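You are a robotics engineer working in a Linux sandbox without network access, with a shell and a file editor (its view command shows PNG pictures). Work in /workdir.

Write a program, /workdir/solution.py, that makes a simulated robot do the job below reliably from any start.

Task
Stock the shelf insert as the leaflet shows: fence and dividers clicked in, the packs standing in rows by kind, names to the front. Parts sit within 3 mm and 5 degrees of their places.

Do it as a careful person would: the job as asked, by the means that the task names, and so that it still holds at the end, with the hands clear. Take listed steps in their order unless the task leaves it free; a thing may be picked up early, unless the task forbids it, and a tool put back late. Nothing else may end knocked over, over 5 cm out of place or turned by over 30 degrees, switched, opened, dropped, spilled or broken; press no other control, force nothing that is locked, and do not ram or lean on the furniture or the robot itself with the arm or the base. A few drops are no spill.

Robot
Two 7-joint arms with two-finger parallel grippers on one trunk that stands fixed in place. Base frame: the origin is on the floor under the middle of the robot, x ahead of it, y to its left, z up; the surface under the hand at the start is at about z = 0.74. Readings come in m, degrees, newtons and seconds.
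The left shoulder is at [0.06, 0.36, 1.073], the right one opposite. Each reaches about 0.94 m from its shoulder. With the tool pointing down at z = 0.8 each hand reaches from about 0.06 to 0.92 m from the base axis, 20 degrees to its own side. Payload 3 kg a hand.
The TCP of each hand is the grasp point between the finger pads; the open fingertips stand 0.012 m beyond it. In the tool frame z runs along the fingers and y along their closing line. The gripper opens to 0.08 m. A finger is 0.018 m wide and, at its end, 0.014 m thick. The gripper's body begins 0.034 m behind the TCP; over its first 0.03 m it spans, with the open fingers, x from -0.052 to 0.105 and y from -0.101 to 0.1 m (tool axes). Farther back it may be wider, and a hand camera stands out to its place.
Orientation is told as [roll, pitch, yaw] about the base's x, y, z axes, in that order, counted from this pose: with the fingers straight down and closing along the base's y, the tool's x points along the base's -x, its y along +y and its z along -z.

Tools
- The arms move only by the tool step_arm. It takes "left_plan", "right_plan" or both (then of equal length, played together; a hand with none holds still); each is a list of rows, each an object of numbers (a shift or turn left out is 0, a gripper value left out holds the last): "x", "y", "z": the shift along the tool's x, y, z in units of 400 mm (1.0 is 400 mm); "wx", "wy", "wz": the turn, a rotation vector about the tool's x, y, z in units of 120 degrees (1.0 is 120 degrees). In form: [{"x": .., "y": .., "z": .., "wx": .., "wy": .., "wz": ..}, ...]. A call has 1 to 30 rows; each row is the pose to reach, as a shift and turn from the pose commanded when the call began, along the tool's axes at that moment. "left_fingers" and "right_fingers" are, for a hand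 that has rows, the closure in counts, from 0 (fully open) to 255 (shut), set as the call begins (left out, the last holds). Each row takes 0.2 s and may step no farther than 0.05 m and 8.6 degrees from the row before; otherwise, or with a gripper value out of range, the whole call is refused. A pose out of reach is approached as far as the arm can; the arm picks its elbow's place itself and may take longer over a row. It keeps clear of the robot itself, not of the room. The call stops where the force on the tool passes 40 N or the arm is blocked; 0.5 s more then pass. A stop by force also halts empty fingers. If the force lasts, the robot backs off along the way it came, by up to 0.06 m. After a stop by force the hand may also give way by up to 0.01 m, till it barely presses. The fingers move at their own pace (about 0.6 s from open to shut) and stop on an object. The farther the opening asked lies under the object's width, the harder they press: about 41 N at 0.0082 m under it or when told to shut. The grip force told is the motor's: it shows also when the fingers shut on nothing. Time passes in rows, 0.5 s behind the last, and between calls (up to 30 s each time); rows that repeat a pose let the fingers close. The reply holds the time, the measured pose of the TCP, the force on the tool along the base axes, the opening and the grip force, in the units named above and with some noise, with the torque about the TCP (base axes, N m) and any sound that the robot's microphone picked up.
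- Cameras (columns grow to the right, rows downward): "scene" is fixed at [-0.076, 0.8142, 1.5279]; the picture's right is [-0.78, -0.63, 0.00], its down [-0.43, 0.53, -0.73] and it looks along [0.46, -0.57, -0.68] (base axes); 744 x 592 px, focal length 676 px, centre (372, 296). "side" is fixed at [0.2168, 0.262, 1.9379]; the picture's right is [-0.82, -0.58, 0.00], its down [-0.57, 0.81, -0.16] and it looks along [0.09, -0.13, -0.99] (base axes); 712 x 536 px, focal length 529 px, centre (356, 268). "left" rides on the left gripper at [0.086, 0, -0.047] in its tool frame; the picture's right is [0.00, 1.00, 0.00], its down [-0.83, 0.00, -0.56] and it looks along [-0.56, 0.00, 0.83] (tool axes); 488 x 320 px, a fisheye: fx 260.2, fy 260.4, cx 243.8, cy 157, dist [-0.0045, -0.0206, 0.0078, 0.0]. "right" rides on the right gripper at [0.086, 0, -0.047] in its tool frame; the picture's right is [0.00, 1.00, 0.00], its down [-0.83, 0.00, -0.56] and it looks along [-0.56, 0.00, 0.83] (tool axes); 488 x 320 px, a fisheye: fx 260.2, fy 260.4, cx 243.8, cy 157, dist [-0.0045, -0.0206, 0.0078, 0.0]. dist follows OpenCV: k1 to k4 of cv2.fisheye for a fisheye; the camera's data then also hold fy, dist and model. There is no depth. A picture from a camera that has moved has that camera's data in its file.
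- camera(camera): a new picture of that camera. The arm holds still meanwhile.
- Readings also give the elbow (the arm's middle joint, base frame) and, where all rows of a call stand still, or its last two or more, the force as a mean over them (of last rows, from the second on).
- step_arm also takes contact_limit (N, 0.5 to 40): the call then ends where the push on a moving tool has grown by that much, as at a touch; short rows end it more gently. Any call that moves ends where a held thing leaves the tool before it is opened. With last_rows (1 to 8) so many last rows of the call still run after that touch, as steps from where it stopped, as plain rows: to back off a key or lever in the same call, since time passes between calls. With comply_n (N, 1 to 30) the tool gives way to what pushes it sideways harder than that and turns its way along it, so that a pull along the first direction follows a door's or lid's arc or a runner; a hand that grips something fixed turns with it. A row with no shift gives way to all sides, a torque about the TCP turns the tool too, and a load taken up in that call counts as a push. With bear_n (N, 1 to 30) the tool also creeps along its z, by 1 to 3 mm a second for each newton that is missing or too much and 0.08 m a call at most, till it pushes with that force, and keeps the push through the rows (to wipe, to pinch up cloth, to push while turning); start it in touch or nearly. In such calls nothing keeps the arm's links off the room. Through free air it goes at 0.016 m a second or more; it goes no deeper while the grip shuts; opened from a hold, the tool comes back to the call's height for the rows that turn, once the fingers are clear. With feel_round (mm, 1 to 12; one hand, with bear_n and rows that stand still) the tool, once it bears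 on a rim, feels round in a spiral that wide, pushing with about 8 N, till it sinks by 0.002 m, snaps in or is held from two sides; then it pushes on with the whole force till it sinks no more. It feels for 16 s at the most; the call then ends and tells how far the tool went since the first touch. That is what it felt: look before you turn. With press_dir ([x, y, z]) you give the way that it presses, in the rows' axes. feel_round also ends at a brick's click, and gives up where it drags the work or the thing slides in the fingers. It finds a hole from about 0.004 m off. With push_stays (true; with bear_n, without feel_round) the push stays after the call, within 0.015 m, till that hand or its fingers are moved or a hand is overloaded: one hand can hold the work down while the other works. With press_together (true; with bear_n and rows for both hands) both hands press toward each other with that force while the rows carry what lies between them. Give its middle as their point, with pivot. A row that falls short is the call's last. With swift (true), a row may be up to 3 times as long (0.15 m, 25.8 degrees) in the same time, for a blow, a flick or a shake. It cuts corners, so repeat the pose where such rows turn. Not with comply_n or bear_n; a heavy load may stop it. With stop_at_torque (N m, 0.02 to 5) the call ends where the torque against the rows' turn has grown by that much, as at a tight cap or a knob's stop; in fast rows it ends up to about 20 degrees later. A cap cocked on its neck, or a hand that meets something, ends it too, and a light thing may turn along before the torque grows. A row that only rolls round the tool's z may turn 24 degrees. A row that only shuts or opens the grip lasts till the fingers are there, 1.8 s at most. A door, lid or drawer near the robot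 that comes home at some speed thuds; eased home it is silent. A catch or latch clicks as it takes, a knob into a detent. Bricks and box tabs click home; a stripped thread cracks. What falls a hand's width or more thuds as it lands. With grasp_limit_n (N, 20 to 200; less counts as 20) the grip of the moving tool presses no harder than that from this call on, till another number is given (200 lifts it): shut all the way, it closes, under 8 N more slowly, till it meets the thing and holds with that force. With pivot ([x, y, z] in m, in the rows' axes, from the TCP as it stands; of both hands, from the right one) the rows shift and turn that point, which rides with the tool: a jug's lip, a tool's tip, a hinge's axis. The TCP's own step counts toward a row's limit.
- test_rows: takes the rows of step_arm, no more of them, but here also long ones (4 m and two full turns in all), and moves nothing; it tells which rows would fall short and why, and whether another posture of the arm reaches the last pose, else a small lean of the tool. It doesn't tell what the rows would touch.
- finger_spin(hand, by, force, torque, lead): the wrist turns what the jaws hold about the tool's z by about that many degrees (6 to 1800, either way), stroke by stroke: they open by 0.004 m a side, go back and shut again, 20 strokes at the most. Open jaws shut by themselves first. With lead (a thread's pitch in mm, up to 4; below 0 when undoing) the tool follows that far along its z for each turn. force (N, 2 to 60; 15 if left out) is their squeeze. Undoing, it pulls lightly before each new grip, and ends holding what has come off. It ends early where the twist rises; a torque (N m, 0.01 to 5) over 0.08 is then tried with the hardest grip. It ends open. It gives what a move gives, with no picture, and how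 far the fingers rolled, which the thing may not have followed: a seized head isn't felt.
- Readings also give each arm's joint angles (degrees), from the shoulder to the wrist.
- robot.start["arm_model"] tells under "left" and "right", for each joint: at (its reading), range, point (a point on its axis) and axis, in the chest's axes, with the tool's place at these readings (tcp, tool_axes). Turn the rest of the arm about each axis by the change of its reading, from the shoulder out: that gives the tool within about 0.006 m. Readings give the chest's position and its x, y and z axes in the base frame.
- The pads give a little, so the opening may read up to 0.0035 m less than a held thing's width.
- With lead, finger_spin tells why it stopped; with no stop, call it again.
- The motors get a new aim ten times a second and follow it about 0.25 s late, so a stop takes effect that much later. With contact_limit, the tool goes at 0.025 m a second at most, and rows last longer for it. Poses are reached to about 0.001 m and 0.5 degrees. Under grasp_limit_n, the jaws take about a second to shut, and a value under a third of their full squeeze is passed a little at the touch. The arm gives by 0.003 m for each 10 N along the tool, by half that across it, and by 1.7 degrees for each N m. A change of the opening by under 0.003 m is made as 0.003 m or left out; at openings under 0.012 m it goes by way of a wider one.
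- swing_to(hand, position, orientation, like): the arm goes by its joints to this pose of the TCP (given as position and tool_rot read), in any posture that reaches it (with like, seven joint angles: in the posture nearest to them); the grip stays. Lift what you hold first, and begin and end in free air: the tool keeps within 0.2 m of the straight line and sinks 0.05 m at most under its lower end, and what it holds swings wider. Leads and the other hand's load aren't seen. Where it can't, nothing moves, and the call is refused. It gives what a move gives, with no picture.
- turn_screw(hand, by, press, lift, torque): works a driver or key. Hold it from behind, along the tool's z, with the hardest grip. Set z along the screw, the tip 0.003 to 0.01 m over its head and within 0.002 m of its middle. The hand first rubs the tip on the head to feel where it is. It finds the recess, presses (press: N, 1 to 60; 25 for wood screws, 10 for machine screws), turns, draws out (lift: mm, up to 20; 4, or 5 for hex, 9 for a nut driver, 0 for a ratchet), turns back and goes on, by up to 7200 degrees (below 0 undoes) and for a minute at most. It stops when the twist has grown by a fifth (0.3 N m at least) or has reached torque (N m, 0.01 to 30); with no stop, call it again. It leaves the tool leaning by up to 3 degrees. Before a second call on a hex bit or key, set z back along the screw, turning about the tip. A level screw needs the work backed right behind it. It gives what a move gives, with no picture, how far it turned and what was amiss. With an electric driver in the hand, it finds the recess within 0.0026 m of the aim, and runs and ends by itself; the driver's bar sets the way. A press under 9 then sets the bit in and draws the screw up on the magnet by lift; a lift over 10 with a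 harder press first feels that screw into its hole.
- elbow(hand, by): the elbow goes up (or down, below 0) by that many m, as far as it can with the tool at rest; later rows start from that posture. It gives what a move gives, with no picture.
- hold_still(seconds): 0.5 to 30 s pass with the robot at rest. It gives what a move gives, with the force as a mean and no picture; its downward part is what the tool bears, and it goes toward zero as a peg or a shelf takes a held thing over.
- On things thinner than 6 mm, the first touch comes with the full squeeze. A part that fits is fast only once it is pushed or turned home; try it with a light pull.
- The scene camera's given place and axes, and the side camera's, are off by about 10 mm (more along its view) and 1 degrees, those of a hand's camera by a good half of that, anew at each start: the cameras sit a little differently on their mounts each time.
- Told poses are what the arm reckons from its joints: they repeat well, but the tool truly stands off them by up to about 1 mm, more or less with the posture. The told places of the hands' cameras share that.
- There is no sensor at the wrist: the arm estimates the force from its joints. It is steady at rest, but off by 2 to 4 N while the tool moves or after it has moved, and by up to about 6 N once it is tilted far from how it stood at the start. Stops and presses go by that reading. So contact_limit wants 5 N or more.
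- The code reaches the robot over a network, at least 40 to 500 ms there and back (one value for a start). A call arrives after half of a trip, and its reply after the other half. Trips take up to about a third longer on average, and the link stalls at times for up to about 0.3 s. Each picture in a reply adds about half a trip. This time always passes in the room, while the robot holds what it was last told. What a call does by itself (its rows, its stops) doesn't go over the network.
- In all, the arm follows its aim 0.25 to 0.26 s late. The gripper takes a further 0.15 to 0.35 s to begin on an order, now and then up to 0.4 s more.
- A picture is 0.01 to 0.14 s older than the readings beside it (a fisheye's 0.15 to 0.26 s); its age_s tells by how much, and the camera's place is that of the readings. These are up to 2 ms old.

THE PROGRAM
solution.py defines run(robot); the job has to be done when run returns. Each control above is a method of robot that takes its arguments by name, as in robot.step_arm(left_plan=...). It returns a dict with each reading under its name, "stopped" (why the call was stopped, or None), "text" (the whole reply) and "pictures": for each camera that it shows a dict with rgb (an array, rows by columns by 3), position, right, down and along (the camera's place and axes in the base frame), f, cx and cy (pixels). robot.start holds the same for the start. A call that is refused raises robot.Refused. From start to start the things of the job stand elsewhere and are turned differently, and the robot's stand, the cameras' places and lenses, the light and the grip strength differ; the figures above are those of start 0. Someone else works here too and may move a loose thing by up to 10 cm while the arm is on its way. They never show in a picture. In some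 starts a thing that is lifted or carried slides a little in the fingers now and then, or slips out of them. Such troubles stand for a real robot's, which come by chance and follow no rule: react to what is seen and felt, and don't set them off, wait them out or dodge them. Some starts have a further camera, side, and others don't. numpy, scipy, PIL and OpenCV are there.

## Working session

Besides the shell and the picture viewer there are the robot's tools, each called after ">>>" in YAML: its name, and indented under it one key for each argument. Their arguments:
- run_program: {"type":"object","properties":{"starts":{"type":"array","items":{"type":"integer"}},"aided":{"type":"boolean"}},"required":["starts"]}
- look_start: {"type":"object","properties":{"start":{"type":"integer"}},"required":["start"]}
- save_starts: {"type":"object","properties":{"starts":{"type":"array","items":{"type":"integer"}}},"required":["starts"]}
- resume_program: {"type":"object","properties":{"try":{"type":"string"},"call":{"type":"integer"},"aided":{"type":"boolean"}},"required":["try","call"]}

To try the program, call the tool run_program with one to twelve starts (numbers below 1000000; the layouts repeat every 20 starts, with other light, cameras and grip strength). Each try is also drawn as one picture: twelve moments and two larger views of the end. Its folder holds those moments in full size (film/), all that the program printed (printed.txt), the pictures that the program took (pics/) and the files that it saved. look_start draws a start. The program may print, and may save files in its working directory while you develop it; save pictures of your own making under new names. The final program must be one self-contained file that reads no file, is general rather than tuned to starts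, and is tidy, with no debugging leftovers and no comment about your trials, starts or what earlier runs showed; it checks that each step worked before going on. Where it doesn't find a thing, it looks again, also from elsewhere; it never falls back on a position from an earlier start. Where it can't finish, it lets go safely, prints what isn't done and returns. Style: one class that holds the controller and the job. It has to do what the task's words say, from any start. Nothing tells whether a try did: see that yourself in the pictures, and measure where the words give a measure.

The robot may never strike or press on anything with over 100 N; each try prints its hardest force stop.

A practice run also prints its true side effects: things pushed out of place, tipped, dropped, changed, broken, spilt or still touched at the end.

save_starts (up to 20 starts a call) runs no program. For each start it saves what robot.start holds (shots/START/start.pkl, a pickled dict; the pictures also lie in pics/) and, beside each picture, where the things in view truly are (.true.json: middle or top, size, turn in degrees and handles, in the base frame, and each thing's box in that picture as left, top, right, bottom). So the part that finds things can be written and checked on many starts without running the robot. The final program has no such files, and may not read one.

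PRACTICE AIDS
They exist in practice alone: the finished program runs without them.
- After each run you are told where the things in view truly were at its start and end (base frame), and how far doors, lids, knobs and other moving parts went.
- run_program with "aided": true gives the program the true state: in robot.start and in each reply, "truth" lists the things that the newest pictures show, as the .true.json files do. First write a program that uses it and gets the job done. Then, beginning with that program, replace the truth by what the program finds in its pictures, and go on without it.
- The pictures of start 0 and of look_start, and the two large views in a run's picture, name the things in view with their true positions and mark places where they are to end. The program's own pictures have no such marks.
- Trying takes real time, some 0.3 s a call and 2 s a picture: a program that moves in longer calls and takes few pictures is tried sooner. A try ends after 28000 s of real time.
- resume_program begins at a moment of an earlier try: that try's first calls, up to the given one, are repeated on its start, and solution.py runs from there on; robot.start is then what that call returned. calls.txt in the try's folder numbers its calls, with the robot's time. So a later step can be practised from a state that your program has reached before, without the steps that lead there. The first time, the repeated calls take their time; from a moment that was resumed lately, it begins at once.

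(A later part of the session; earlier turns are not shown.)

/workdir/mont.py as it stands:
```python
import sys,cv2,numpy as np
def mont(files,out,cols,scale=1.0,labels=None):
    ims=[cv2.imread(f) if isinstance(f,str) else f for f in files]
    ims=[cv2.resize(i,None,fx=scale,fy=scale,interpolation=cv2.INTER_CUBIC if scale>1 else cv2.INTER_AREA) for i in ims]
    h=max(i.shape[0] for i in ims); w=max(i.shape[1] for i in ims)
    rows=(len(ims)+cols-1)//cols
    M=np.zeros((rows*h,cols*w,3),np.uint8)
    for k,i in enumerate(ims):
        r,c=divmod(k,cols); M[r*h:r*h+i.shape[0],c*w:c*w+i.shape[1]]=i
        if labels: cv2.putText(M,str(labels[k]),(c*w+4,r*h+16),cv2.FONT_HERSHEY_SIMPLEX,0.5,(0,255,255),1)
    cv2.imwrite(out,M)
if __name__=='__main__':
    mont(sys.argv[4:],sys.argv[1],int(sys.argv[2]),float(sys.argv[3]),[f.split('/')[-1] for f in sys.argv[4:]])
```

```bash
cd /workdir; ls; wc -l src/*; cat src/a_head.py; cat src/b_geom.py
```

```text
base.py
cal1.py
dev.py
ex1.py
ex2.py
ex3.py
ex4.py
ex5.py
ex6.py
faces.py
fitins.py
kin.py
lay.py
leaf.py
leaf2.py
leaf3.py
mont.py
ortho.py
pics
runs
shots
solution.py
src
start0
t1.py
t2.py
t3.py
t4.py
t5.py
tab.py
v
vis0.py
   82 src/a_head.py
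  174 src/b_geom.py
  260 src/c_see.py
  516 total
"""Stock the shelf insert: click in the fence and the dividers, then stand the packs in their lanes.

Every thing is described once, as coloured boxes with a print.  That description serves to find the
things in the hand cameras' pictures, to measure their poses and to keep the hands clear of them.
A pose is a 4 x 4 matrix.  A thing's x runs along its length, its front looks along -y, its z is up.
"""
from itertools import product
from types import SimpleNamespace

import cv2
import numpy as np
from scipy import ndimage
from scipy.spatial import ConvexHull
from scipy.spatial.transform import Rotation

TABLE_Z = 0.74
SIDES = {'left': 1, 'right': -1}

# Colours as lit from above.  'any' stands for what cannot be foretold.
COLOURS = {
    'table': (130, 99, 69), 'white': (210, 208, 202), 'teal': (86, 128, 132), 'slate': (64, 70, 80),
    'orange': (212, 132, 94), 'maroon': (102, 59, 64), 'lilac': (172, 157, 188), 'indigo': (74, 62, 112),
    'red': (138, 50, 42), 'any': (1, 255, 1),
}
ANY = len(COLOURS) - 1

# How far a fit may move a thing: along x, y, z in m and about them in radians.
LEVEL = (0.02, 0.02, 0, 0, 0, 0.3)
FREE = (0.02, 0.02, 0.02, 0.3, 0.3, 0.3)

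# Boxes of each kind of thing: colour, (x from, to, y from, to, z from, to) and bevel, in mm.
SHAPES = {
    'insert': [('white', (-173, 173, -124.5, 124.5, 0, 8), 0), ('white', (-173, 173, -124.5, -101.5, 0, 14), 0),
               ('white', (-173, 173, 120.5, 124.5, 0, 42), 0), ('white', (-173, -169, -101.5, 124.5, 0, 30), 0),
               ('white', (169, 173, -101.5, 124.5, 0, 30), 0), ('white', (-169, -66.5, -82.5, 121, 0, 14), 0),
               ('white', (-48, 48, -82.5, 121, 0, 14), 0), ('white', (66.5, 169, -82.5, 121, 0, 14), 0)],
    'leaflet': [('white', (-210, 210, -1, 1, -153, 153), 0)],
    'fence': [('red', (-168, 168, -2, 2, -18, 18), 0), ('red', (-168, 168, -8, 8, -18, -12), 0)],
    'divider': [('slate', (-100.5, 100.5, -2, 2, -26, 26), 0), ('slate', (-100.5, 100.5, -8, 8, -26, -20), 0)],
    'day': [('white', (-45.5, 45.5, -17, 17, -39.5, 39.5), (4, 3, 2))],
    'night': [('orange', (-44, 44, -27.5, 27.5, -39.5, 39.5), (4, 3, 2))],
    'liner': [('lilac', (-47, 47, -22.5, 22.5, -34, 34), 0)],
    'finger': [('any', (-11, 11, -1, 16, -8, 13), 0), ('any', (-12, 12, 4, 28, -40, -6), 0)],
}

# A face's outward normal and the two directions, right and up, in which its print is given.
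FACES = {'top': ((0, 0, 1), (1, 0, 0), (0, 1, 0)), 'bottom': ((0, 0, -1), (1, 0, 0), (0, -1, 0)),
         'front': ((0, -1, 0), (1, 0, 0), (0, 0, 1)), 'back': ((0, 1, 0), (-1, 0, 0), (0, 0, 1)),
         'left': ((-1, 0, 0), (0, -1, 0), (0, 0, 1)), 'right': ((1, 0, 0), (0, 1, 0), (0, 0, 1))}

# Outlines of the letters, each of height 1: x0, y0, x1, y1, ...; a second outline is a hole.
LETTERS = {
    'D': [(0, 0, .32, 0, .45, .06, .5, .2, .5, .8, .45, .94, .32, 1, 0, 1), (.2, .18, .3, .18, .3, .82, .2, .82)],
    'A': [(0, 0, .2, 0, .22, .24, .33, .24, .35, 0, .55, 0, .45, 1, .1, 1)],
    'Y': [(.16, 0, .36, 0, .36, .38, .52, 1, .33, 1, .26, .7, .19, 1, 0, 1, .16, .38)],
    'N': [(0, 0, .5, 0, .5, 1, 0, 1)],
    'I': [(0, 0, .19, 0, .19, 1, 0, 1)],
    'G': [(.1, 0, .5, 0, .5, .88, .38, 1, .12, 1, 0, .85, 0, .12)],
    'H': [(0, 0, .19, 0, .19, .43, .31, .43, .31, 0, .5, 0, .5, 1, .31, 1, .31, .6, .19, .6, .19, 1, 0, 1)],
    'T': [(.13, 0, .32, 0, .32, .82, .45, .82, .45, 1, 0, 1, 0, .82, .13, .82)],
}

# Prints, in mm: face, colour and an outline, a rectangle (left, bottom, right, top) or a word with its rectangle.
PRINTS = {
    'insert': [('top', 'teal', (-158.8, -122.5, -69.2, -104.5)), ('top', 'orange', (-44.8, -122.5, 44.8, -104.5)),
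               ('top', 'indigo', (69.2, -122.5, 158.8, -104.5))],
    'day': [('top', 'teal', (-60, -20, -35, -20, -16.7, 20, -60, 20)), ('top', 'teal', (-9.8, -10, 23.3, 10.8), 'DAY'),
            ('front', 'teal', (-60, -45, -34, -45, -16, 45, -60, 45)), ('front', 'teal', (-11.3, 7.5, 27.6, 32), 'DAY')],
    'night': [('top', 'white', (-18.5, -1.8, 18.5, 14), 'NIGHT'), ('front', 'white', (-25, -2.4, 25.5, 19.5), 'NIGHT'),
              ('top', 'maroon', (-50, -35, 50, -35, 50, -8, 39, -11, 30, -12, 20, -10.5, 8, -7, 0, -6.2, -8, -7,
                                 -20, -10.5, -30, -12, -39, -11, -50, -8)),
              ('front', 'maroon', (-50, -45, 50, -45, 50, -12, 39, -14.5, 30, -16, 20, -14.3, 8, -10, 0, -8.7, -8, -10,
                                   -20, -14.3, -30, -16, -39, -14.5, -50, -12)),
              ('left', 'maroon', (-35, -45, 35, -12)), ('right', 'maroon', (-35, -45, 35, -12))],
    'liner': [('top', 'indigo', (-50, -9, 50, 9)), ('front', 'indigo', (-50, -40, 50, -6.8)),
              ('left', 'indigo', (-30, -40, 30, -6.8)), ('right', 'indigo', (-30, -40, 30, -6.8))],
}


class Stocker:
    """The controller of the two arms and the job."""

    # ------------------------------------------------------------------ geometry

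    @staticmethod
    def pose(at=(0, 0, 0), turn=(0, 0, 0)):
        """The pose at a point, turned by so many degrees about x, then y, then z."""
        out = np.eye(4)
        out[:3, :3] = Rotation.from_euler('xyz', turn, degrees=True).as_matrix()
        out[:3, 3] = at
        return out

    @staticmethod
    def nudged(pose, step):
        """The pose shifted by step[:3] and turned about its origin by the rotation vector step[3:]."""
        out = pose.copy()
        out[:3, :3] = cv2.Rodrigues(np.array(step[3:], float))[0] @ pose[:3, :3]
        out[:3, 3] += step[:3]
        return out

    @staticmethod
    def between(start, end):
        """The step that nudges one pose into another."""
        return np.r_[end[:3, 3] - start[:3, 3], Rotation.from_matrix(end[:3, :3] @ start[:3, :3].T).as_rotvec()]

    @staticmethod
    def apply(pose, points):
        return points @ pose[:3, :3].T + pose[:3, 3]

    @staticmethod
    def unit(vectors):
        return vectors / (np.linalg.norm(vectors, axis=-1, keepdims=True) + 1e-12)

    @staticmethod
    def outlines(numbers, word=None):
        """The outlines of one entry of PRINTS, each with whether it is a hole."""
        points = np.reshape(numbers, (-1, 2)) / 1000
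        if len(points) > 2:
            return [(points, False)]
        low, high = points
        if word is None:
            return [(np.array([low, (high[0], low[1]), high, (low[0], high[1])]), False)]
        out, width = [], 0
        for letter in word:
            shapes = [np.reshape(shape, (-1, 2)) + (width, 0) for shape in LETTERS[letter]]
            out += [(shape, index > 0) for index, shape in enumerate(shapes)]
            width = shapes[0][:, 0].max() + (0.01 if letter == 'A' else 0.07)
        return [(low + shape / (width - 0.07, 1) * (high - low), hole) for shape, hole in out]

    def build_model(self, boxes, prints=()):
        """Planes, print maps, edge points and coloured surface points of a thing."""
        names = list(COLOURS)
        model = SimpleNamespace(parts=[], prints={}, colours={names.index(box[0]) for box in boxes})
        segments, corners = [], []
        for colour, box, bevel in boxes:
            points = np.array(list(product(*np.reshape(box, (3, 2))))) / 1000
            inward = -np.sign(points - points.mean(0)) * bevel / 1000
            points = np.unique(np.vstack([points + inward * (1 - axis) for axis in np.eye(3)]), axis=0)
            hull = ConvexHull(points)
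            model.parts.append((np.unique(hull.equations.round(7) + 0.0, axis=0), names.index(colour)))
            corners.append(points)
            for one, others in enumerate(hull.neighbors):
                segments += [points[np.intersect1d(hull.simplices[one], hull.simplices[other])] for other in others
                             if other > one and not np.allclose(hull.equations[one], hull.equations[other])]
        model.corners = np.vstack(corners)
        model.low, model.high = model.corners.min(0), model.corners.max(0)
        model.radius = np.linalg.norm(model.corners, axis=1).max()
        spacing = max(0.003, model.radius / 30)

        def along(pairs):
            spans = [(a, b, int(np.linalg.norm(b - a) / spacing + 0.6)) for a, b in pairs]
            return np.array([np.r_[a + (b - a) * (i + 0.5) / n, self.unit(b - a)] for a, b, n in spans for i in range(n)])

        edges = [along(segments)]
        for face, colour, *outline in prints:
            normal, right, up = np.array(FACES[face], float)
            sheet = model.prints.setdefault(face, np.full((720, 720), 255, np.uint8))
            model.colours.add(names.index(colour))
            for shape, hole in self.outlines(*outline):
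                cv2.fillPoly(sheet, [np.int32((shape * 2000 + 360) * 16)], 255 if hole else names.index(colour), shift=4)
                ring = shape @ (right, up) + normal
                rim = along(zip(ring, np.roll(ring, 1, 0)))
                depth, facing, _ = self.hit(model, rim[:, :3], np.tile(-normal, (len(rim), 1)))
                rim[:, :3] -= normal * np.minimum(depth, 2)[:, None]
                edges.append(rim[facing @ normal > 0.9])
        model.edges = np.vstack(edges)

        surface = []
        cell = max(0.004, np.sqrt(np.prod(np.sort(model.high - model.low)[1:]) / 400))
        for normal, right, up in np.array(list(FACES.values()), float):
            ticks = []
            for axis in right, up:
                first, last = sorted((model.low @ axis, model.high @ axis))
                count = int((last - first) / cell) | 1
                ticks.append(first + (last - first) * (np.arange(count) + 0.5) / count)
            origins = np.array(list(product(*ticks))) @ (right, up) + normal
            depth, facing, colour = self.hit(model, origins, np.tile(-normal, (len(origins), 1)))
            met = np.isfinite(depth)
            surface.append(np.c_[origins[met] - normal * depth[met, None], facing[met], colour[met]])
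        surface = self.random.permutation(np.vstack(surface))
        model.points, model.normals, model.tints = surface[:, :3], surface[:, 3:6], surface[:, 6].astype(int)
        return model

    @staticmethod
    def hit(model, origin, rays):
        """Where rays, given in a model's own axes, meet it: distance, surface normal and colour."""
        depth, normal, colour = np.full(len(rays), np.inf), np.zeros((len(rays), 3)), np.zeros(len(rays), int)
        for planes, tint in model.parts:
            slope = rays @ planes[:, :3].T + 1e-12
            reach = -(origin @ planes[:, :3].T + planes[:, 3]) / slope
            entries = np.where(slope < 0, reach, -np.inf)
            enter = entries.max(1)
            nearer = (enter < np.where(slope > 0, reach, np.inf).min(1)) & (enter > 0) & (enter < depth)
            depth[nearer], normal[nearer], colour[nearer] = enter[nearer], planes[entries[nearer].argmax(1), :3], tint
        for face, sheet in model.prints.items():
            outward, right, up = FACES[face]
            on = np.flatnonzero(normal @ outward > 0.7)
            spots = np.broadcast_to(origin, rays.shape)[on] + rays[on] * depth[on, None]
            ink = sheet[np.int32(spots @ up * 2000 + 360.5), np.int32(spots @ right * 2000 + 360.5)]
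            colour[on[ink < 255]] = ink[ink < 255]
        return depth, normal, colour

    def trace(self, eye, rays, things):
        """What rays from a point meet first: distance, index of the thing (-1: the table), upward facing and colour."""
        depth = (eye[2] - TABLE_Z) / np.maximum(-rays[:, 2], 1e-3)
        which, upward, colour = np.full(len(rays), -1), np.ones(len(rays)), np.zeros(len(rays), int)
        for index, thing in enumerate(things):
            offset, axes = thing.pose[:3, 3] - eye, thing.pose[:3, :3]
            gap = offset @ offset - thing.model.radius ** 2
            near = np.flatnonzero(rays @ offset > (np.sqrt(gap) if gap > 0 else -np.inf))
            if len(near):
                distance, normal, tint = self.hit(thing.model, -offset @ axes, rays[near] @ axes)
                first = distance < depth[near]
                near = near[first]
                depth[near], which[near], colour[near] = distance[first], index, tint[first]
                upward[near] = normal[first] @ axes[2]
        return depth, which, upward, colour

    def clearance(self, points, things):
        """How far each point stays from the table and from the things."""
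        gap = points[:, 2] - TABLE_Z
        for thing in things:
            local = (points - thing.pose[:3, 3]) @ thing.pose[:3, :3]
            near = np.flatnonzero(((local > thing.model.low - 0.04) & (local < thing.model.high + 0.04)).all(1))
            for planes, _ in thing.model.parts:
                gap[near] = np.minimum(gap[near], (local[near] @ planes[:, :3].T + planes[:, 3]).max(1))
        return gap

    # ------------------------------------------------------------------ cameras

    def camera(self, view):
        """The pose from which a view was taken, with the measured error of the camera's mount."""
        return view.told @ self.mount[view.hand]

    @staticmethod
    def project(lens, points):
        """Pixels of points given in the axes of a fisheye camera."""
        radius = np.hypot(points[..., 0], points[..., 1]) + 1e-9
        angle = np.minimum(np.arctan2(radius, points[..., 2]), 1.4)
        k, square = lens['dist'], angle * angle
        scale = angle * (1 + square * (k[0] + square * (k[1] + square * (k[2] + square * k[3])))) / radius
        return np.stack([points[..., 0] * scale * lens['f'] + lens['cx'],
                         points[..., 1] * scale * lens['fy'] + lens['cy']], -1)

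    def pixels(self, view, points):
        return self.project(view.lens, self.apply(np.linalg.inv(self.camera(view)), points))

    def rays(self, view, pixels):
        """Directions, in the base frame, in which pixels look."""
        lens, k = view.lens, view.lens['dist']
        flat = (pixels - (lens['cx'], lens['cy'])) / (lens['f'], lens['fy'])
        angle = radius = np.linalg.norm(flat, axis=1)
        for _ in range(4):
            angle = radius / np.polyval([*k[::-1], 1], angle * angle)
        return np.c_[self.unit(flat) * np.sin(angle)[:, None], np.cos(angle)] @ self.camera(view)[:3, :3].T
```

```bash
cd /workdir; cat src/c_see.py
```

```text
    @staticmethod
    def tones(logarithms):
        """Two colour ratios, which shade does not change, and the brightness."""
        return logarithms @ np.array([[1, 0, 1 / 3], [-1, -1, 1 / 3], [0, 1, 1 / 3]], np.float32)

    def develop(self, hand, picture, tool, opening):
        """Make a view of a picture: balance it by the table's colour and rate each pixel for each colour."""
        told = np.eye(4)
        told[:3] = np.transpose([picture[key] for key in ('right', 'down', 'along', 'position')])
        view = SimpleNamespace(hand=hand, told=told, lens=picture, tool=tool, fingers=self.fingers(tool, opening))
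        rgb = cv2.GaussianBlur(picture['rgb'].astype(np.float32), (0, 0), 0.6)
        small = cv2.GaussianBlur(rgb, (0, 0), 0.7)[::2, ::2]
        palette = self.tones(np.log(self.palette + 6))
        for _ in range(4):
            seen = self.tones(np.log(small * self.balance[hand] + 6))
            table = (np.abs(seen - palette[0]) < (0.08, 0.12, 0.8)).all(2)
            if table.mean() > 0.03:
                self.balance[hand] = self.palette[0] / np.median(small[table], 0)
        view.rgb = rgb * self.balance[hand]
        apart = seen[:, :, None] - palette
        apart[..., 2] = np.maximum(np.abs(apart[..., 2] + 0.3) - 0.6, 0) * 0.5
        cost = (apart ** 2).sum(3) / (2 * 0.06 ** 2)
        odds = np.exp(cost.min(2, keepdims=True) - cost)
        odds /= odds.sum(2, keepdims=True)
        view.odds = cv2.GaussianBlur(odds, (0, 0), 0.7)
        view.pixels = np.indices(small.shape[:2])[::-1].reshape(2, -1).T * 2.0
        return view

    def fingers(self, tool, opening):
        return [SimpleNamespace(kind='finger', model=self.models['finger'],
                                pose=tool @ self.pose(turn=(0, 0, turn)) @ self.pose((0, opening / 2, 0)))
                for turn in (0, 180)]

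    @staticmethod
    def inside(view, pixels, margin=4):
        """Which pixels lie in the picture, whose corners are dark."""
        middle = np.array(view.rgb.shape[1::-1]) / 2
        off = np.abs(pixels - middle)
        return ((off[..., 0] < middle[0] - margin) & (off[..., 1] < middle[1] - margin)
                & (off[..., 0] + off[..., 1] < 0.92 * middle.sum() - margin))

    def explain(self, views, things):
        """Note for each pixel how far away the given things lie and how well they account for its colour."""
        for view in views:
            eye, rays = self.camera(view)[:3, 3], self.rays(view, view.pixels)
            depth, which, _, colour = self.trace(eye, rays, things + view.fingers)
            known = view.odds.reshape(len(rays), -1)[np.arange(len(rays)), colour]
            spots = eye[:2] + rays[:, :2] * depth[:, None]
            beyond = (which < 0) & ((spots < self.table[0]) | (spots > self.table[1])).any(1)
            mottled = np.array([thing.kind in ('leaflet', 'finger') for thing in things + view.fingers] + [False])
            known[beyond | mottled[which]] = 0.7
            view.depth, view.known = depth.reshape(view.odds.shape[:2]), known.reshape(view.odds.shape[:2])

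    def lookup(self, view, points):
        """For points in a camera's axes: their cells in the view's maps and whether nothing known hides them."""
        pixels = self.project(view.lens, points)
        shown = self.inside(view, pixels)
        cells = np.int32(pixels * shown[..., None] / 2 + 0.5)
        cells = cells[..., 1], cells[..., 0]
        distance = np.sqrt(np.einsum('...i,...i', points, points))
        return cells, shown & (distance < view.depth[cells] + 0.006), distance

    def rate(self, model, poses, views, count=None):
        """For each pose of a model: how much more of the views it explains, how well its colours agree, how much shows."""
        points, normals, tints = model.points[:count], model.normals[:count], model.tints[:count]
        rarity = (np.bincount(model.tints)[tints] / len(model.tints)) ** -0.5
        gain, agreed, total = np.zeros((3, len(poses)))
        for view in views:
            local = np.float32(np.linalg.inv(self.camera(view)) @ poses)
            axes = local[:, :3, :3].transpose(0, 2, 1)
            spots = np.float32(points) @ axes + local[:, None, :3, 3]
            cells, shown, distance = self.lookup(view, spots)
            facing = np.maximum(-np.einsum('...i,...i', np.float32(normals) @ axes, spots), 0) / distance
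            weight = shown * facing * rarity * (0.3 / distance) / rarity.sum()
            odds = view.odds[(*cells, tints)]
            gain += (weight * (odds - view.known[cells])).sum(1)
            agreed += (weight * odds).sum(1)
            total += weight.sum(1)
        return gain, agreed / (total + 1e-9), total

    def evolve(self, model, poses, views, spread, level, rounds=7):
        """The pose that explains the views best, bred from first guesses; spread is in m and radians."""
        scale = np.repeat(spread, 3) * ((1, 1, 0, 0, 0, 1) if level else 1)
        for step in range(rounds + 1):
            gain = self.rate(model, poses, views, 150 + 60 * step)[0]
            lowest = (poses[:, 2, :3] @ model.corners.T).min(1) + poses[:, 2, 3]
            best = poses[np.argsort((lowest < TABLE_Z - 0.004) - gain)[:max(2, 24 >> step // 2)]]
            poses = best[np.arange(240) % len(best)]
            steps = self.random.normal(size=(240, 6)) * scale * 0.7 ** step * self.random.uniform(0.3, 1, (240, 1))
            steps[:len(best)] = 0
            poses[:, :3, :3] = Rotation.from_rotvec(steps[:, 3:]).as_matrix() @ poses[:, :3, :3]
            poses[:, :3, 3] += steps[:, :3]
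        return best[0]

    def match_edges(self, thing, view, others, reach):
        """Look across the thing's visible edges, by up to reach pixels, for the colour steps that belong there."""
        points = self.apply(thing.pose, thing.model.edges[:, :3])
        at = self.pixels(view, points)
        run = self.pixels(view, points + thing.model.edges[:, 3:] @ thing.pose[:3, :3].T * 0.001) - at
        eye = self.camera(view)[:3, 3]
        distance = np.linalg.norm(points - eye, axis=1)
        slant = np.linalg.norm(run, axis=1) * distance / (0.001 * view.lens['f'])
        use = np.flatnonzero(self.inside(view, at, reach + 3) & (slant > 0.3))
        run = self.unit(run[use])
        across = run[:, ::-1] * (1, -1)
        scene = [other for other in others + view.fingers if other is not thing] + [thing]
        rays = self.rays(view, np.vstack([at[use] - 0.2 * across, at[use] + 0.2 * across]))
        depth, which, upward, colour = (part.reshape(2, -1) for part in self.trace(eye, rays, scene))
        real = ((colour[0] != colour[1]) & (colour != ANY).all(0) & (which == len(scene) - 1).any(0)
                & (np.abs(depth.min(0) - distance[use]) < 0.0025))
        use, run, across = use[real], run[real], across[real]
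        if not len(use):
            return np.zeros((0, 3)), np.zeros((0, 2)), np.zeros((0, 2)), 0
        lit = self.palette[colour[:, real]] * (0.65 + 0.35 * np.maximum(upward[:, real], 0))[..., None]
        expected = self.tones(np.log(lit[1] + 6) - np.log(lit[0] + 6)) * (1, 1, 0.4)

        offsets = np.arange(-reach - 3, reach + 3.1, 0.5)
        line = at[use, None] + across[:, None] * offsets[:, None]
        profile = np.mean([cv2.remap(view.rgb, np.float32(line + side * run[:, None]), None, cv2.INTER_CUBIC,
                                     borderMode=cv2.BORDER_REPLICATE) for side in (-0.8, 0, 0.8)], 0)
        slope = (ndimage.gaussian_filter1d(profile, 1, axis=1, order=1)
                 / (ndimage.gaussian_filter1d(profile, 6, axis=1, mode='nearest') + 8))
        slope = self.tones(slope) * (1, 1, 0.4)
        fitting = np.einsum('nsc,nc->ns', slope, self.unit(expected))
        response = fitting - 0.4 * np.sqrt(np.maximum((slope ** 2).sum(2) - fitting ** 2, 0))
        peaks = (fitting >= np.roll(fitting, 1, 1)) & (fitting > np.roll(fitting, -1, 1)) & (np.abs(offsets) <= reach)
        best = (response * peaks / (1 + (offsets / reach) ** 2)).argmax(1).clip(1, len(offsets) - 2)
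        row = np.arange(len(use))
        before, top, after = (fitting[row, best + shift] for shift in (-1, 0, 1))
        offset = offsets[best] + 0.25 * (before - after) / (before - 2 * top + after - 1e-9)
        found = peaks[row, best] & (response[row, best] > 0.01 + 0.02 * np.linalg.norm(expected, axis=1))
        return thing.model.edges[use[found], :3], (at[use] + across * offset[:, None])[found], across[found], len(use)

    @staticmethod
    def solve(misses, slack, tolerance):
        """Robust least squares: the parameters, each expected within its slack, that bring the misses to zero."""
        value = np.zeros(len(slack))
        base = misses(value)
        slopes = np.transpose([(misses(row * 1e-5) - base) / 1e-5 for row in np.eye(len(slack))]) * slack
        for width in tolerance * np.array([4, 2, 1, 1, 1, 1]):
            weighted = slopes.T / (1 + ((base + slopes @ value) / width) ** 2) / 25
            value = -np.linalg.solve(weighted @ slopes + np.eye(len(slack)), weighted @ base)
        return value * slack, base + slopes @ value

    def fit(self, thing, views, others, slack, reaches=(4, 2.5, 2)):
        """Move the thing, within the slack of its six freedoms, onto its edges.  Gives the share of them that fit."""
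        share = 0
        for reach in reaches:
            matches = [self.match_edges(thing, view, others, reach) for view in views]
            if sum(len(match[0]) for match in matches) < 15:
                return 0

            def misses(step):
                pose = self.nudged(thing.pose, step)
                return np.concatenate([((self.pixels(view, self.apply(pose, points)) - at) * across).sum(1)
                                       for view, (points, at, across, _) in zip(views, matches)])

            step, left = self.solve(misses, np.array(slack), max(0.5, reach / 4))
            thing.pose = self.nudged(thing.pose, step)
            share = (np.abs(left) < 1.5).sum() / sum(match[3] for match in matches)
        return share

    def calibrate(self, hand, views, things):
        """Find how a hand's camera truly sits from how it sees things that stand still."""
        for reach in 9, 6, 4, 3, 2, 2:
            pairs = [(view, thing) for view in views for thing in things]
            matches = [self.match_edges(thing, view, things, reach) for view, thing in pairs]
            mount, poses = self.mount[hand], [thing.pose for thing in things]

            def move(step):
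                self.mount[hand] = mount @ self.nudged(np.eye(4), step[:6])
                for thing, pose, part in zip(things, poses, step[6:].reshape(-1, 3)):
                    thing.pose = self.nudged(pose, (part[0], part[1], 0, 0, 0, part[2]))

            def misses(step):
                move(step)
                return np.concatenate([((self.pixels(view, self.apply(thing.pose, points)) - at) * across).sum(1)
                                       for (view, thing), (points, at, across, _) in zip(pairs, matches)])

            step, left = self.solve(misses, np.full(6 + 3 * len(things), 0.02), max(0.5, reach / 4))
            move(step)
        return (np.abs(left) < 1.5).sum() / sum(match[3] for match in matches)

    def resting(self, kind):
        """The pose of a thing that stands as it should on the table's plane."""
        pose = self.pose(turn=(-30 if kind == 'leaflet' else 0, 0, 0))
        pose[2, 3] = TABLE_Z - self.apply(pose, self.models[kind].corners)[:, 2].min()
        return pose

    def best_views(self, views, point, count):
        """The views that show the surroundings of a point largest."""
        around = point + np.array(list(product((-0.03, 0.03), (-0.03, 0.03), (0.02,))))
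        sizes = []
        for view in views:
            _, shown, distance = self.lookup(view, self.apply(np.linalg.inv(self.camera(view)), around))
            sizes.append((shown / distance).sum())
        return [views[index] for index in np.argsort(sizes)[::-1][:count] if sizes[index] > 0]

    def measure(self, thing, views, spread, level):
        """Bring a thing, from a guess that is off by up to spread, to where the explained views show it.

        Tells whether it is really there.  A level thing stays at its height and only turns about the vertical.
        """
        thing.pose = self.evolve(thing.model, thing.pose[None], views, spread, level)
        share = self.fit(thing, views, self.things, LEVEL if level else FREE)
        gain, agreement, shown = (value[0] for value in self.rate(thing.model, thing.pose[None], views))
        thing.marks = round(gain / (shown + 1e-9), 2), round(agreement, 2), round(share, 2), round(shown, 2)
        return shown > 0.03 and agreement > 0.6 and (share > 0.5 or not self.calibrated) and gain > 0.1 * shown

    def search(self, kind, views, wanted, level):
        """Add up to so many things of a kind to the known ones.  Gives how many were found."""
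        model, rest = self.models[kind], self.resting(kind)
        heights = [rest[2, 3]] if level else TABLE_Z + np.arange(0.01, 0.14, 0.014)
        grid = np.stack(np.meshgrid(*(np.arange(*ends, 0.01) for ends in self.table.T), heights, indexing='ij'), -1)
        width = np.sqrt(np.prod(np.ptp(self.apply(rest, model.corners), axis=0)[:2]))
        untried, found, evidence = np.ones(grid.shape[:3]), 0, None
        for _ in range(wanted + 4):
            if evidence is None:
                self.explain(views, self.things)
                votes, count = np.zeros((2, *untried.shape))
                for view in views:
                    cells, shown, _ = self.lookup(view, self.apply(np.linalg.inv(self.camera(view)), grid))
                    gain = view.odds[..., list(model.colours)].sum(2) - view.known
                    votes += shown * cv2.blur(np.maximum(gain, 0), (3, 3))[cells]
                    count += shown
                evidence = ndimage.gaussian_filter(votes / (count + 1), (width * 30, width * 30, 0.7))
            cell = np.unravel_index((evidence * untried).argmax(), untried.shape)
            if found == wanted or evidence[cell] < 0.04:
                break
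            untried[np.linalg.norm(grid - grid[cell], axis=-1) < 0.7 * width] = 0
            near = self.best_views(views, grid[cell], 6)
            guesses = np.tile(rest, (1000 if level else 4000, 1, 1))
            turns = Rotation.from_euler('z', self.random.uniform(0, 360, (len(guesses), 1)), degrees=True)
            if not level:
                sides = Rotation.create_group('O')[self.random.integers(24, size=len(guesses))]
                leans = self.random.normal(size=(len(guesses), 3)) * self.random.choice((0, 0.4), (len(guesses), 1))
                turns = turns * Rotation.from_rotvec(leans) * sides
            guesses[:, :3, :3] = turns.as_matrix() @ rest[:3, :3]
            spread = model.radius / 6
            guesses[:, :3, 3] = grid[cell] + self.random.normal(size=(len(guesses), 3)) * spread * (1, 1, not level)
            pose = self.evolve(model, guesses, near, (spread, 0.15), level, 4)
            flips = [pose @ self.pose(turn=turn) for turn in ((0, 0, 0), (0, 0, 180), (180, 0, 0), (0, 180, 0))]
            flips = np.array(flips[:1 if kind == 'leaflet' else 2 if level else 4])
            thing = SimpleNamespace(kind=kind, model=model, pose=flips[self.rate(model, flips, views)[0].argmax()])
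            real = self.measure(thing, near, (spread / 2, 0.06), level)
            self.log(kind, level, real, thing.pose[:3, 3].round(3), thing.marks, evidence[cell].round(2))
            if real:
                self.things.append(thing)
                found, evidence = found + 1, None
        return found

    def find_table(self, views):
        """The rectangle that the table's top covers."""
        spots = []
        for view in views:
            eye, rays = self.camera(view)[:3, 3], self.rays(view, view.pixels[view.odds[..., 0].ravel() > 0.9])
            rays = rays[rays[:, 2] < -0.5]
            spots.append(eye[:2] + rays[:, :2] * (TABLE_Z - eye[2]) / rays[:, 2:])
        self.table = np.percentile(np.vstack(spots), (0.3, 99.7), axis=0)
```

```bash
cd /workdir; cat dev.py; cat t5.py; cat base.py; cat lay.py
```

```text
import glob,pickle,numpy as np,cv2,time
from types import SimpleNamespace as NS
src=''.join(open(f).read() for f in sorted(glob.glob('/workdir/src/*.py')))
open('/tmp/sol_dev.py','w').write(src)
import sys; sys.path.insert(0,'/tmp')
import sol_dev as M
from sol_dev import Stocker,Rotation
KIND={'small day pack':'day','small night pack':'night','slim liner carton':'liner','front fence':'fence','lane divider':'divider','shelf insert':'insert','shelf insert leaflet':'leaflet'}
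def true_pose(t):
    k=KIND[t['name']]; c=list(t['centre']); P=Stocker.pose
    if k=='insert': c[2]=.74
    if k=='leaflet': return P(c,(0,0,t['yaw']))@P((0,-0.02,0),(-30,0,0))
    if k=='divider':
        return P(c,(0,0,t['yaw']))@P(turn=(0,t['tilt'],0))@P(turn=(0,0,90))
    if k in('day','night') and t['tilt']==0 and c[2]<.78: c[2]=.7795
    return P(c,(0,0,t['yaw']))
def blank():
    s=Stocker.__new__(Stocker); s.random=np.random.default_rng(0)
    s.models={k:s.build_model(v,M.PRINTS.get(k,())) for k,v in M.SHAPES.items()}
    s.palette=np.float32(list(M.COLOURS.values())); s.mount={h:np.eye(4) for h in M.SIDES}; s.balance={h:np.ones(3,'f4') for h in M.SIDES}
    s.table=np.array([[.24,-.8],[1,.8]]); s.things=[]
    return s
def mkview(s,sh):
    T=np.eye(4); T[:3,:3]=sh['pose'][1]; T[:3,3]=sh['pose'][0]
    p=sh['pic']; told=np.eye(4); told[:3]=np.array([p['right'],p['down'],p['along'],p['position']]).T
    C=np.eye(4); a=np.radians(34.18); C[:3]=np.array([[0,1,0],[-np.cos(a),0,-np.sin(a)],[-np.sin(a),0,np.cos(a)],[.086,0,-.047]]).T
    v=s.develop(sh['hand'],p,told@np.linalg.inv(C),sh.get('width',0.08)); v.sh=sh; v.T=T; return v
def thing(s,t): return NS(kind=KIND[t['name']],model=s.models[KIND[t['name']]],pose=true_pose(t))
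def draw(s,v,things,sc=2):
    im=cv2.resize(v.rgb.clip(0,255).astype('u1')[...,::-1],None,fx=sc,fy=sc,interpolation=cv2.INTER_CUBIC)
    for t in things:
        P,at,ac,n=s.match_edges(t,v,[x for x in things if x.kind!='finger'],2)
        for q in s.pixels(v,s.apply(t.pose,P)): cv2.circle(im,tuple(np.int32((q+.5)*sc)),1,(0,255,0),-1)
    return im
RUNS=['009_start%d'%i for i in(11,6,7,0,1,28,30,36,38)]
from dev import *
from mont import mont
ims=[]
for run in RUNS[:int(sys.argv[1])]:
    s=blank(); D=pickle.load(open(f'runs/{run}/shots.pkl','rb')); t0=time.time(); L=[]; s.log=lambda *a:L.append(a)
    S=[x for x in D['shots'] if x['tag'] in('survey','ins')]; V=[mkview(s,x) for x in S]; SV=[v for v in V if v.sh['tag']=='survey']
    s.find_table(SV[:8]); print(run,s.table.round(2).ravel())
    s.calibrated=False; s.search('insert',SV[:8],1,True); s.calibrated=True; print(L); s.find_table(SV)
    for h in M.SIDES: print(round(s.calibrate(h,[v for v in V if v.hand==h],s.things),2),end=' ')
    print(s.table.round(2).ravel())
    for k,n in(('leaflet',1),('fence',1),('liner',4),('night',3),('day',5),('divider',2)):
        f=s.search(k,SV,n,True)
        if f<n: s.search(k,SV,n-f,False)
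    T=[thing(s,t) for x in S for t in x['truth']]
    for t in s.things:
        c=[u for u in T if u.kind==t.kind]
        if not c: print('  ',t.kind,t.pose[:3,3].round(3),t.marks); continue
        u=min(c,key=lambda u:np.linalg.norm(u.pose[:3,3]-t.pose[:3,3])); e=s.between(u.pose,t.pose); a=np.degrees(np.linalg.norm(e[3:]))
        if t.kind in('fence','divider'): a=min(a,np.degrees(np.linalg.norm(s.between(u.pose@s.pose(turn=(0,0,180)),t.pose)[3:])))
        print('  ',t.kind,(e[:3]@u.pose[:3,:3]*1000).round(1),a.round(1),*t.marks,'BAD' if a>3 or np.linalg.norm(e[:3])>.004 else '')
    for a in L:
        if not a[2]: print('   rejected',*a[:4],*a[4],a[5])
    print(time.time()-t0); ims+=[draw(s,SV[k],s.things) for k in(5,14)]
mont(ims[:6],'v/m.png',2)
import numpy as np, cv2, pickle
from scipy.spatial.transform import Rotation as Rot
R0=np.diag([-1.,1.,-1.])
def rpy(r,p,y): return Rot.from_euler('xyz',[r,p,y],degrees=True).as_matrix()@R0
class B:
    def __init__(s,robot):
        s.r=robot; s.last=robot.start; s.cmd={}
        for h in('left','right'): s.cmd[h]=s.pose(h)
    def pose(s,h):
        return np.array(s.last[h+'_position']),rpy(*s.last[h+'_tool_rot'])
    def rows(s,h,way,step=0.045,ang=8.0):
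        p0,Ra=s.cmd[h]; out=[]; p,R=p0,Ra
        for q,Q in way:
            q=np.array(q,float); w=Rot.from_matrix(R.T@Q).as_rotvec()
            n=max(1,int(np.ceil(max(np.linalg.norm(q-p)/step,np.degrees(np.linalg.norm(w))/ang))))
            for i in range(1,n+1):
                out.append((p+(q-p)*i/n,R@Rot.from_rotvec(w*i/n).as_matrix()))
            p,R=q,Q
        return out
    def enc(s,h,poses):
        p0,Ra=s.cmd[h]; out=[]
        for p,R in poses:
            d=Ra.T@(p-p0)/0.4; w=np.degrees(Rot.from_matrix(Ra.T@R).as_rotvec())/120
            out.append(dict(zip(('x','y','z','wx','wy','wz'),map(float,[*d,*w]))))
        return out
    def go(s,h,way,fingers=None,step=0.045,ang=8.0,hold=0,**kw):
        poses=s.rows(h,way,step,ang); poses+= [poses[-1]]*hold
        while poses:
            n=min(len(poses),18) if len(poses)>30 or np.degrees(np.linalg.norm(Rot.from_matrix(s.cmd[h][1].T@poses[-1][1]).as_rotvec()))>150 else len(poses)
            part,poses=poses[:n],poses[n:]
            a={h+'_plan':s.enc(h,part)}
            if fingers is not None: a[h+'_fingers']=int(fingers)
            s.last=s.r.step_arm(**a,**kw)
            if s.last['stopped']:
                print('STOP',s.last['stopped']); s.cmd[h]=s.pose(h); return False
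            s.cmd[h]=part[-1]
        return True
    def cam(s,c):
        s.lc=s.r.camera(camera=c); return s.lc['pictures'][c]
CP=np.array([0.086,0,-0.047])
def view(target,dist,tilt,yaw=0):
    "tool pose whose camera looks at target; tilt = degrees forward of straight down"
    R=rpy(0,-(tilt-34.18),yaw); al=R@np.array([-0.5617,0,0.8273])
    return np.array(target)-al*dist-R@CP,R
import json,glob,numpy as np
def layout(s):
    th={}
    for f in glob.glob(f'shots/{s%20}/pics/*.true.json'):
        d=json.load(open(f)); d=d if isinstance(d,list) else d.get('things',d)
        for t in d: th[(t['name'],tuple(t['centre']))]=t
    return [th[k] for k in sorted(th)]
if __name__=='__main__':
    for kind in('day','night','liner'):
        o=[]
        for s in range(20):
            L=[t for t in layout(s) if 'pack' in t['name'] or 'carton' in t['name'] or 'divider' in t['name']]
            for t in L:
                if kind in t['name'] and 0.42<t['centre'][0]<0.6:
                    d=sorted(np.linalg.norm(np.subtract(u['centre'],t['centre'])) for u in L)[1]
                    o.append((round(d,3),s,t['centre'],t['yaw']))
        print(kind,*sorted(o)[::-1][:4],sep='\n  ')
    for s in range(20):
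        L=layout(s); f=[t for t in L if t['name']=='front fence'][0]; l=[t for t in L if 'leaflet' in t['name']]
        print(s,len(L),f['centre'],f['yaw'],[(t['centre'],t['size'],t['yaw'],t['tilt']) for t in l], [t['name'] for t in L if not any(k in t['name'] for k in('pack','carton','divider','fence','leaflet','insert'))])
```

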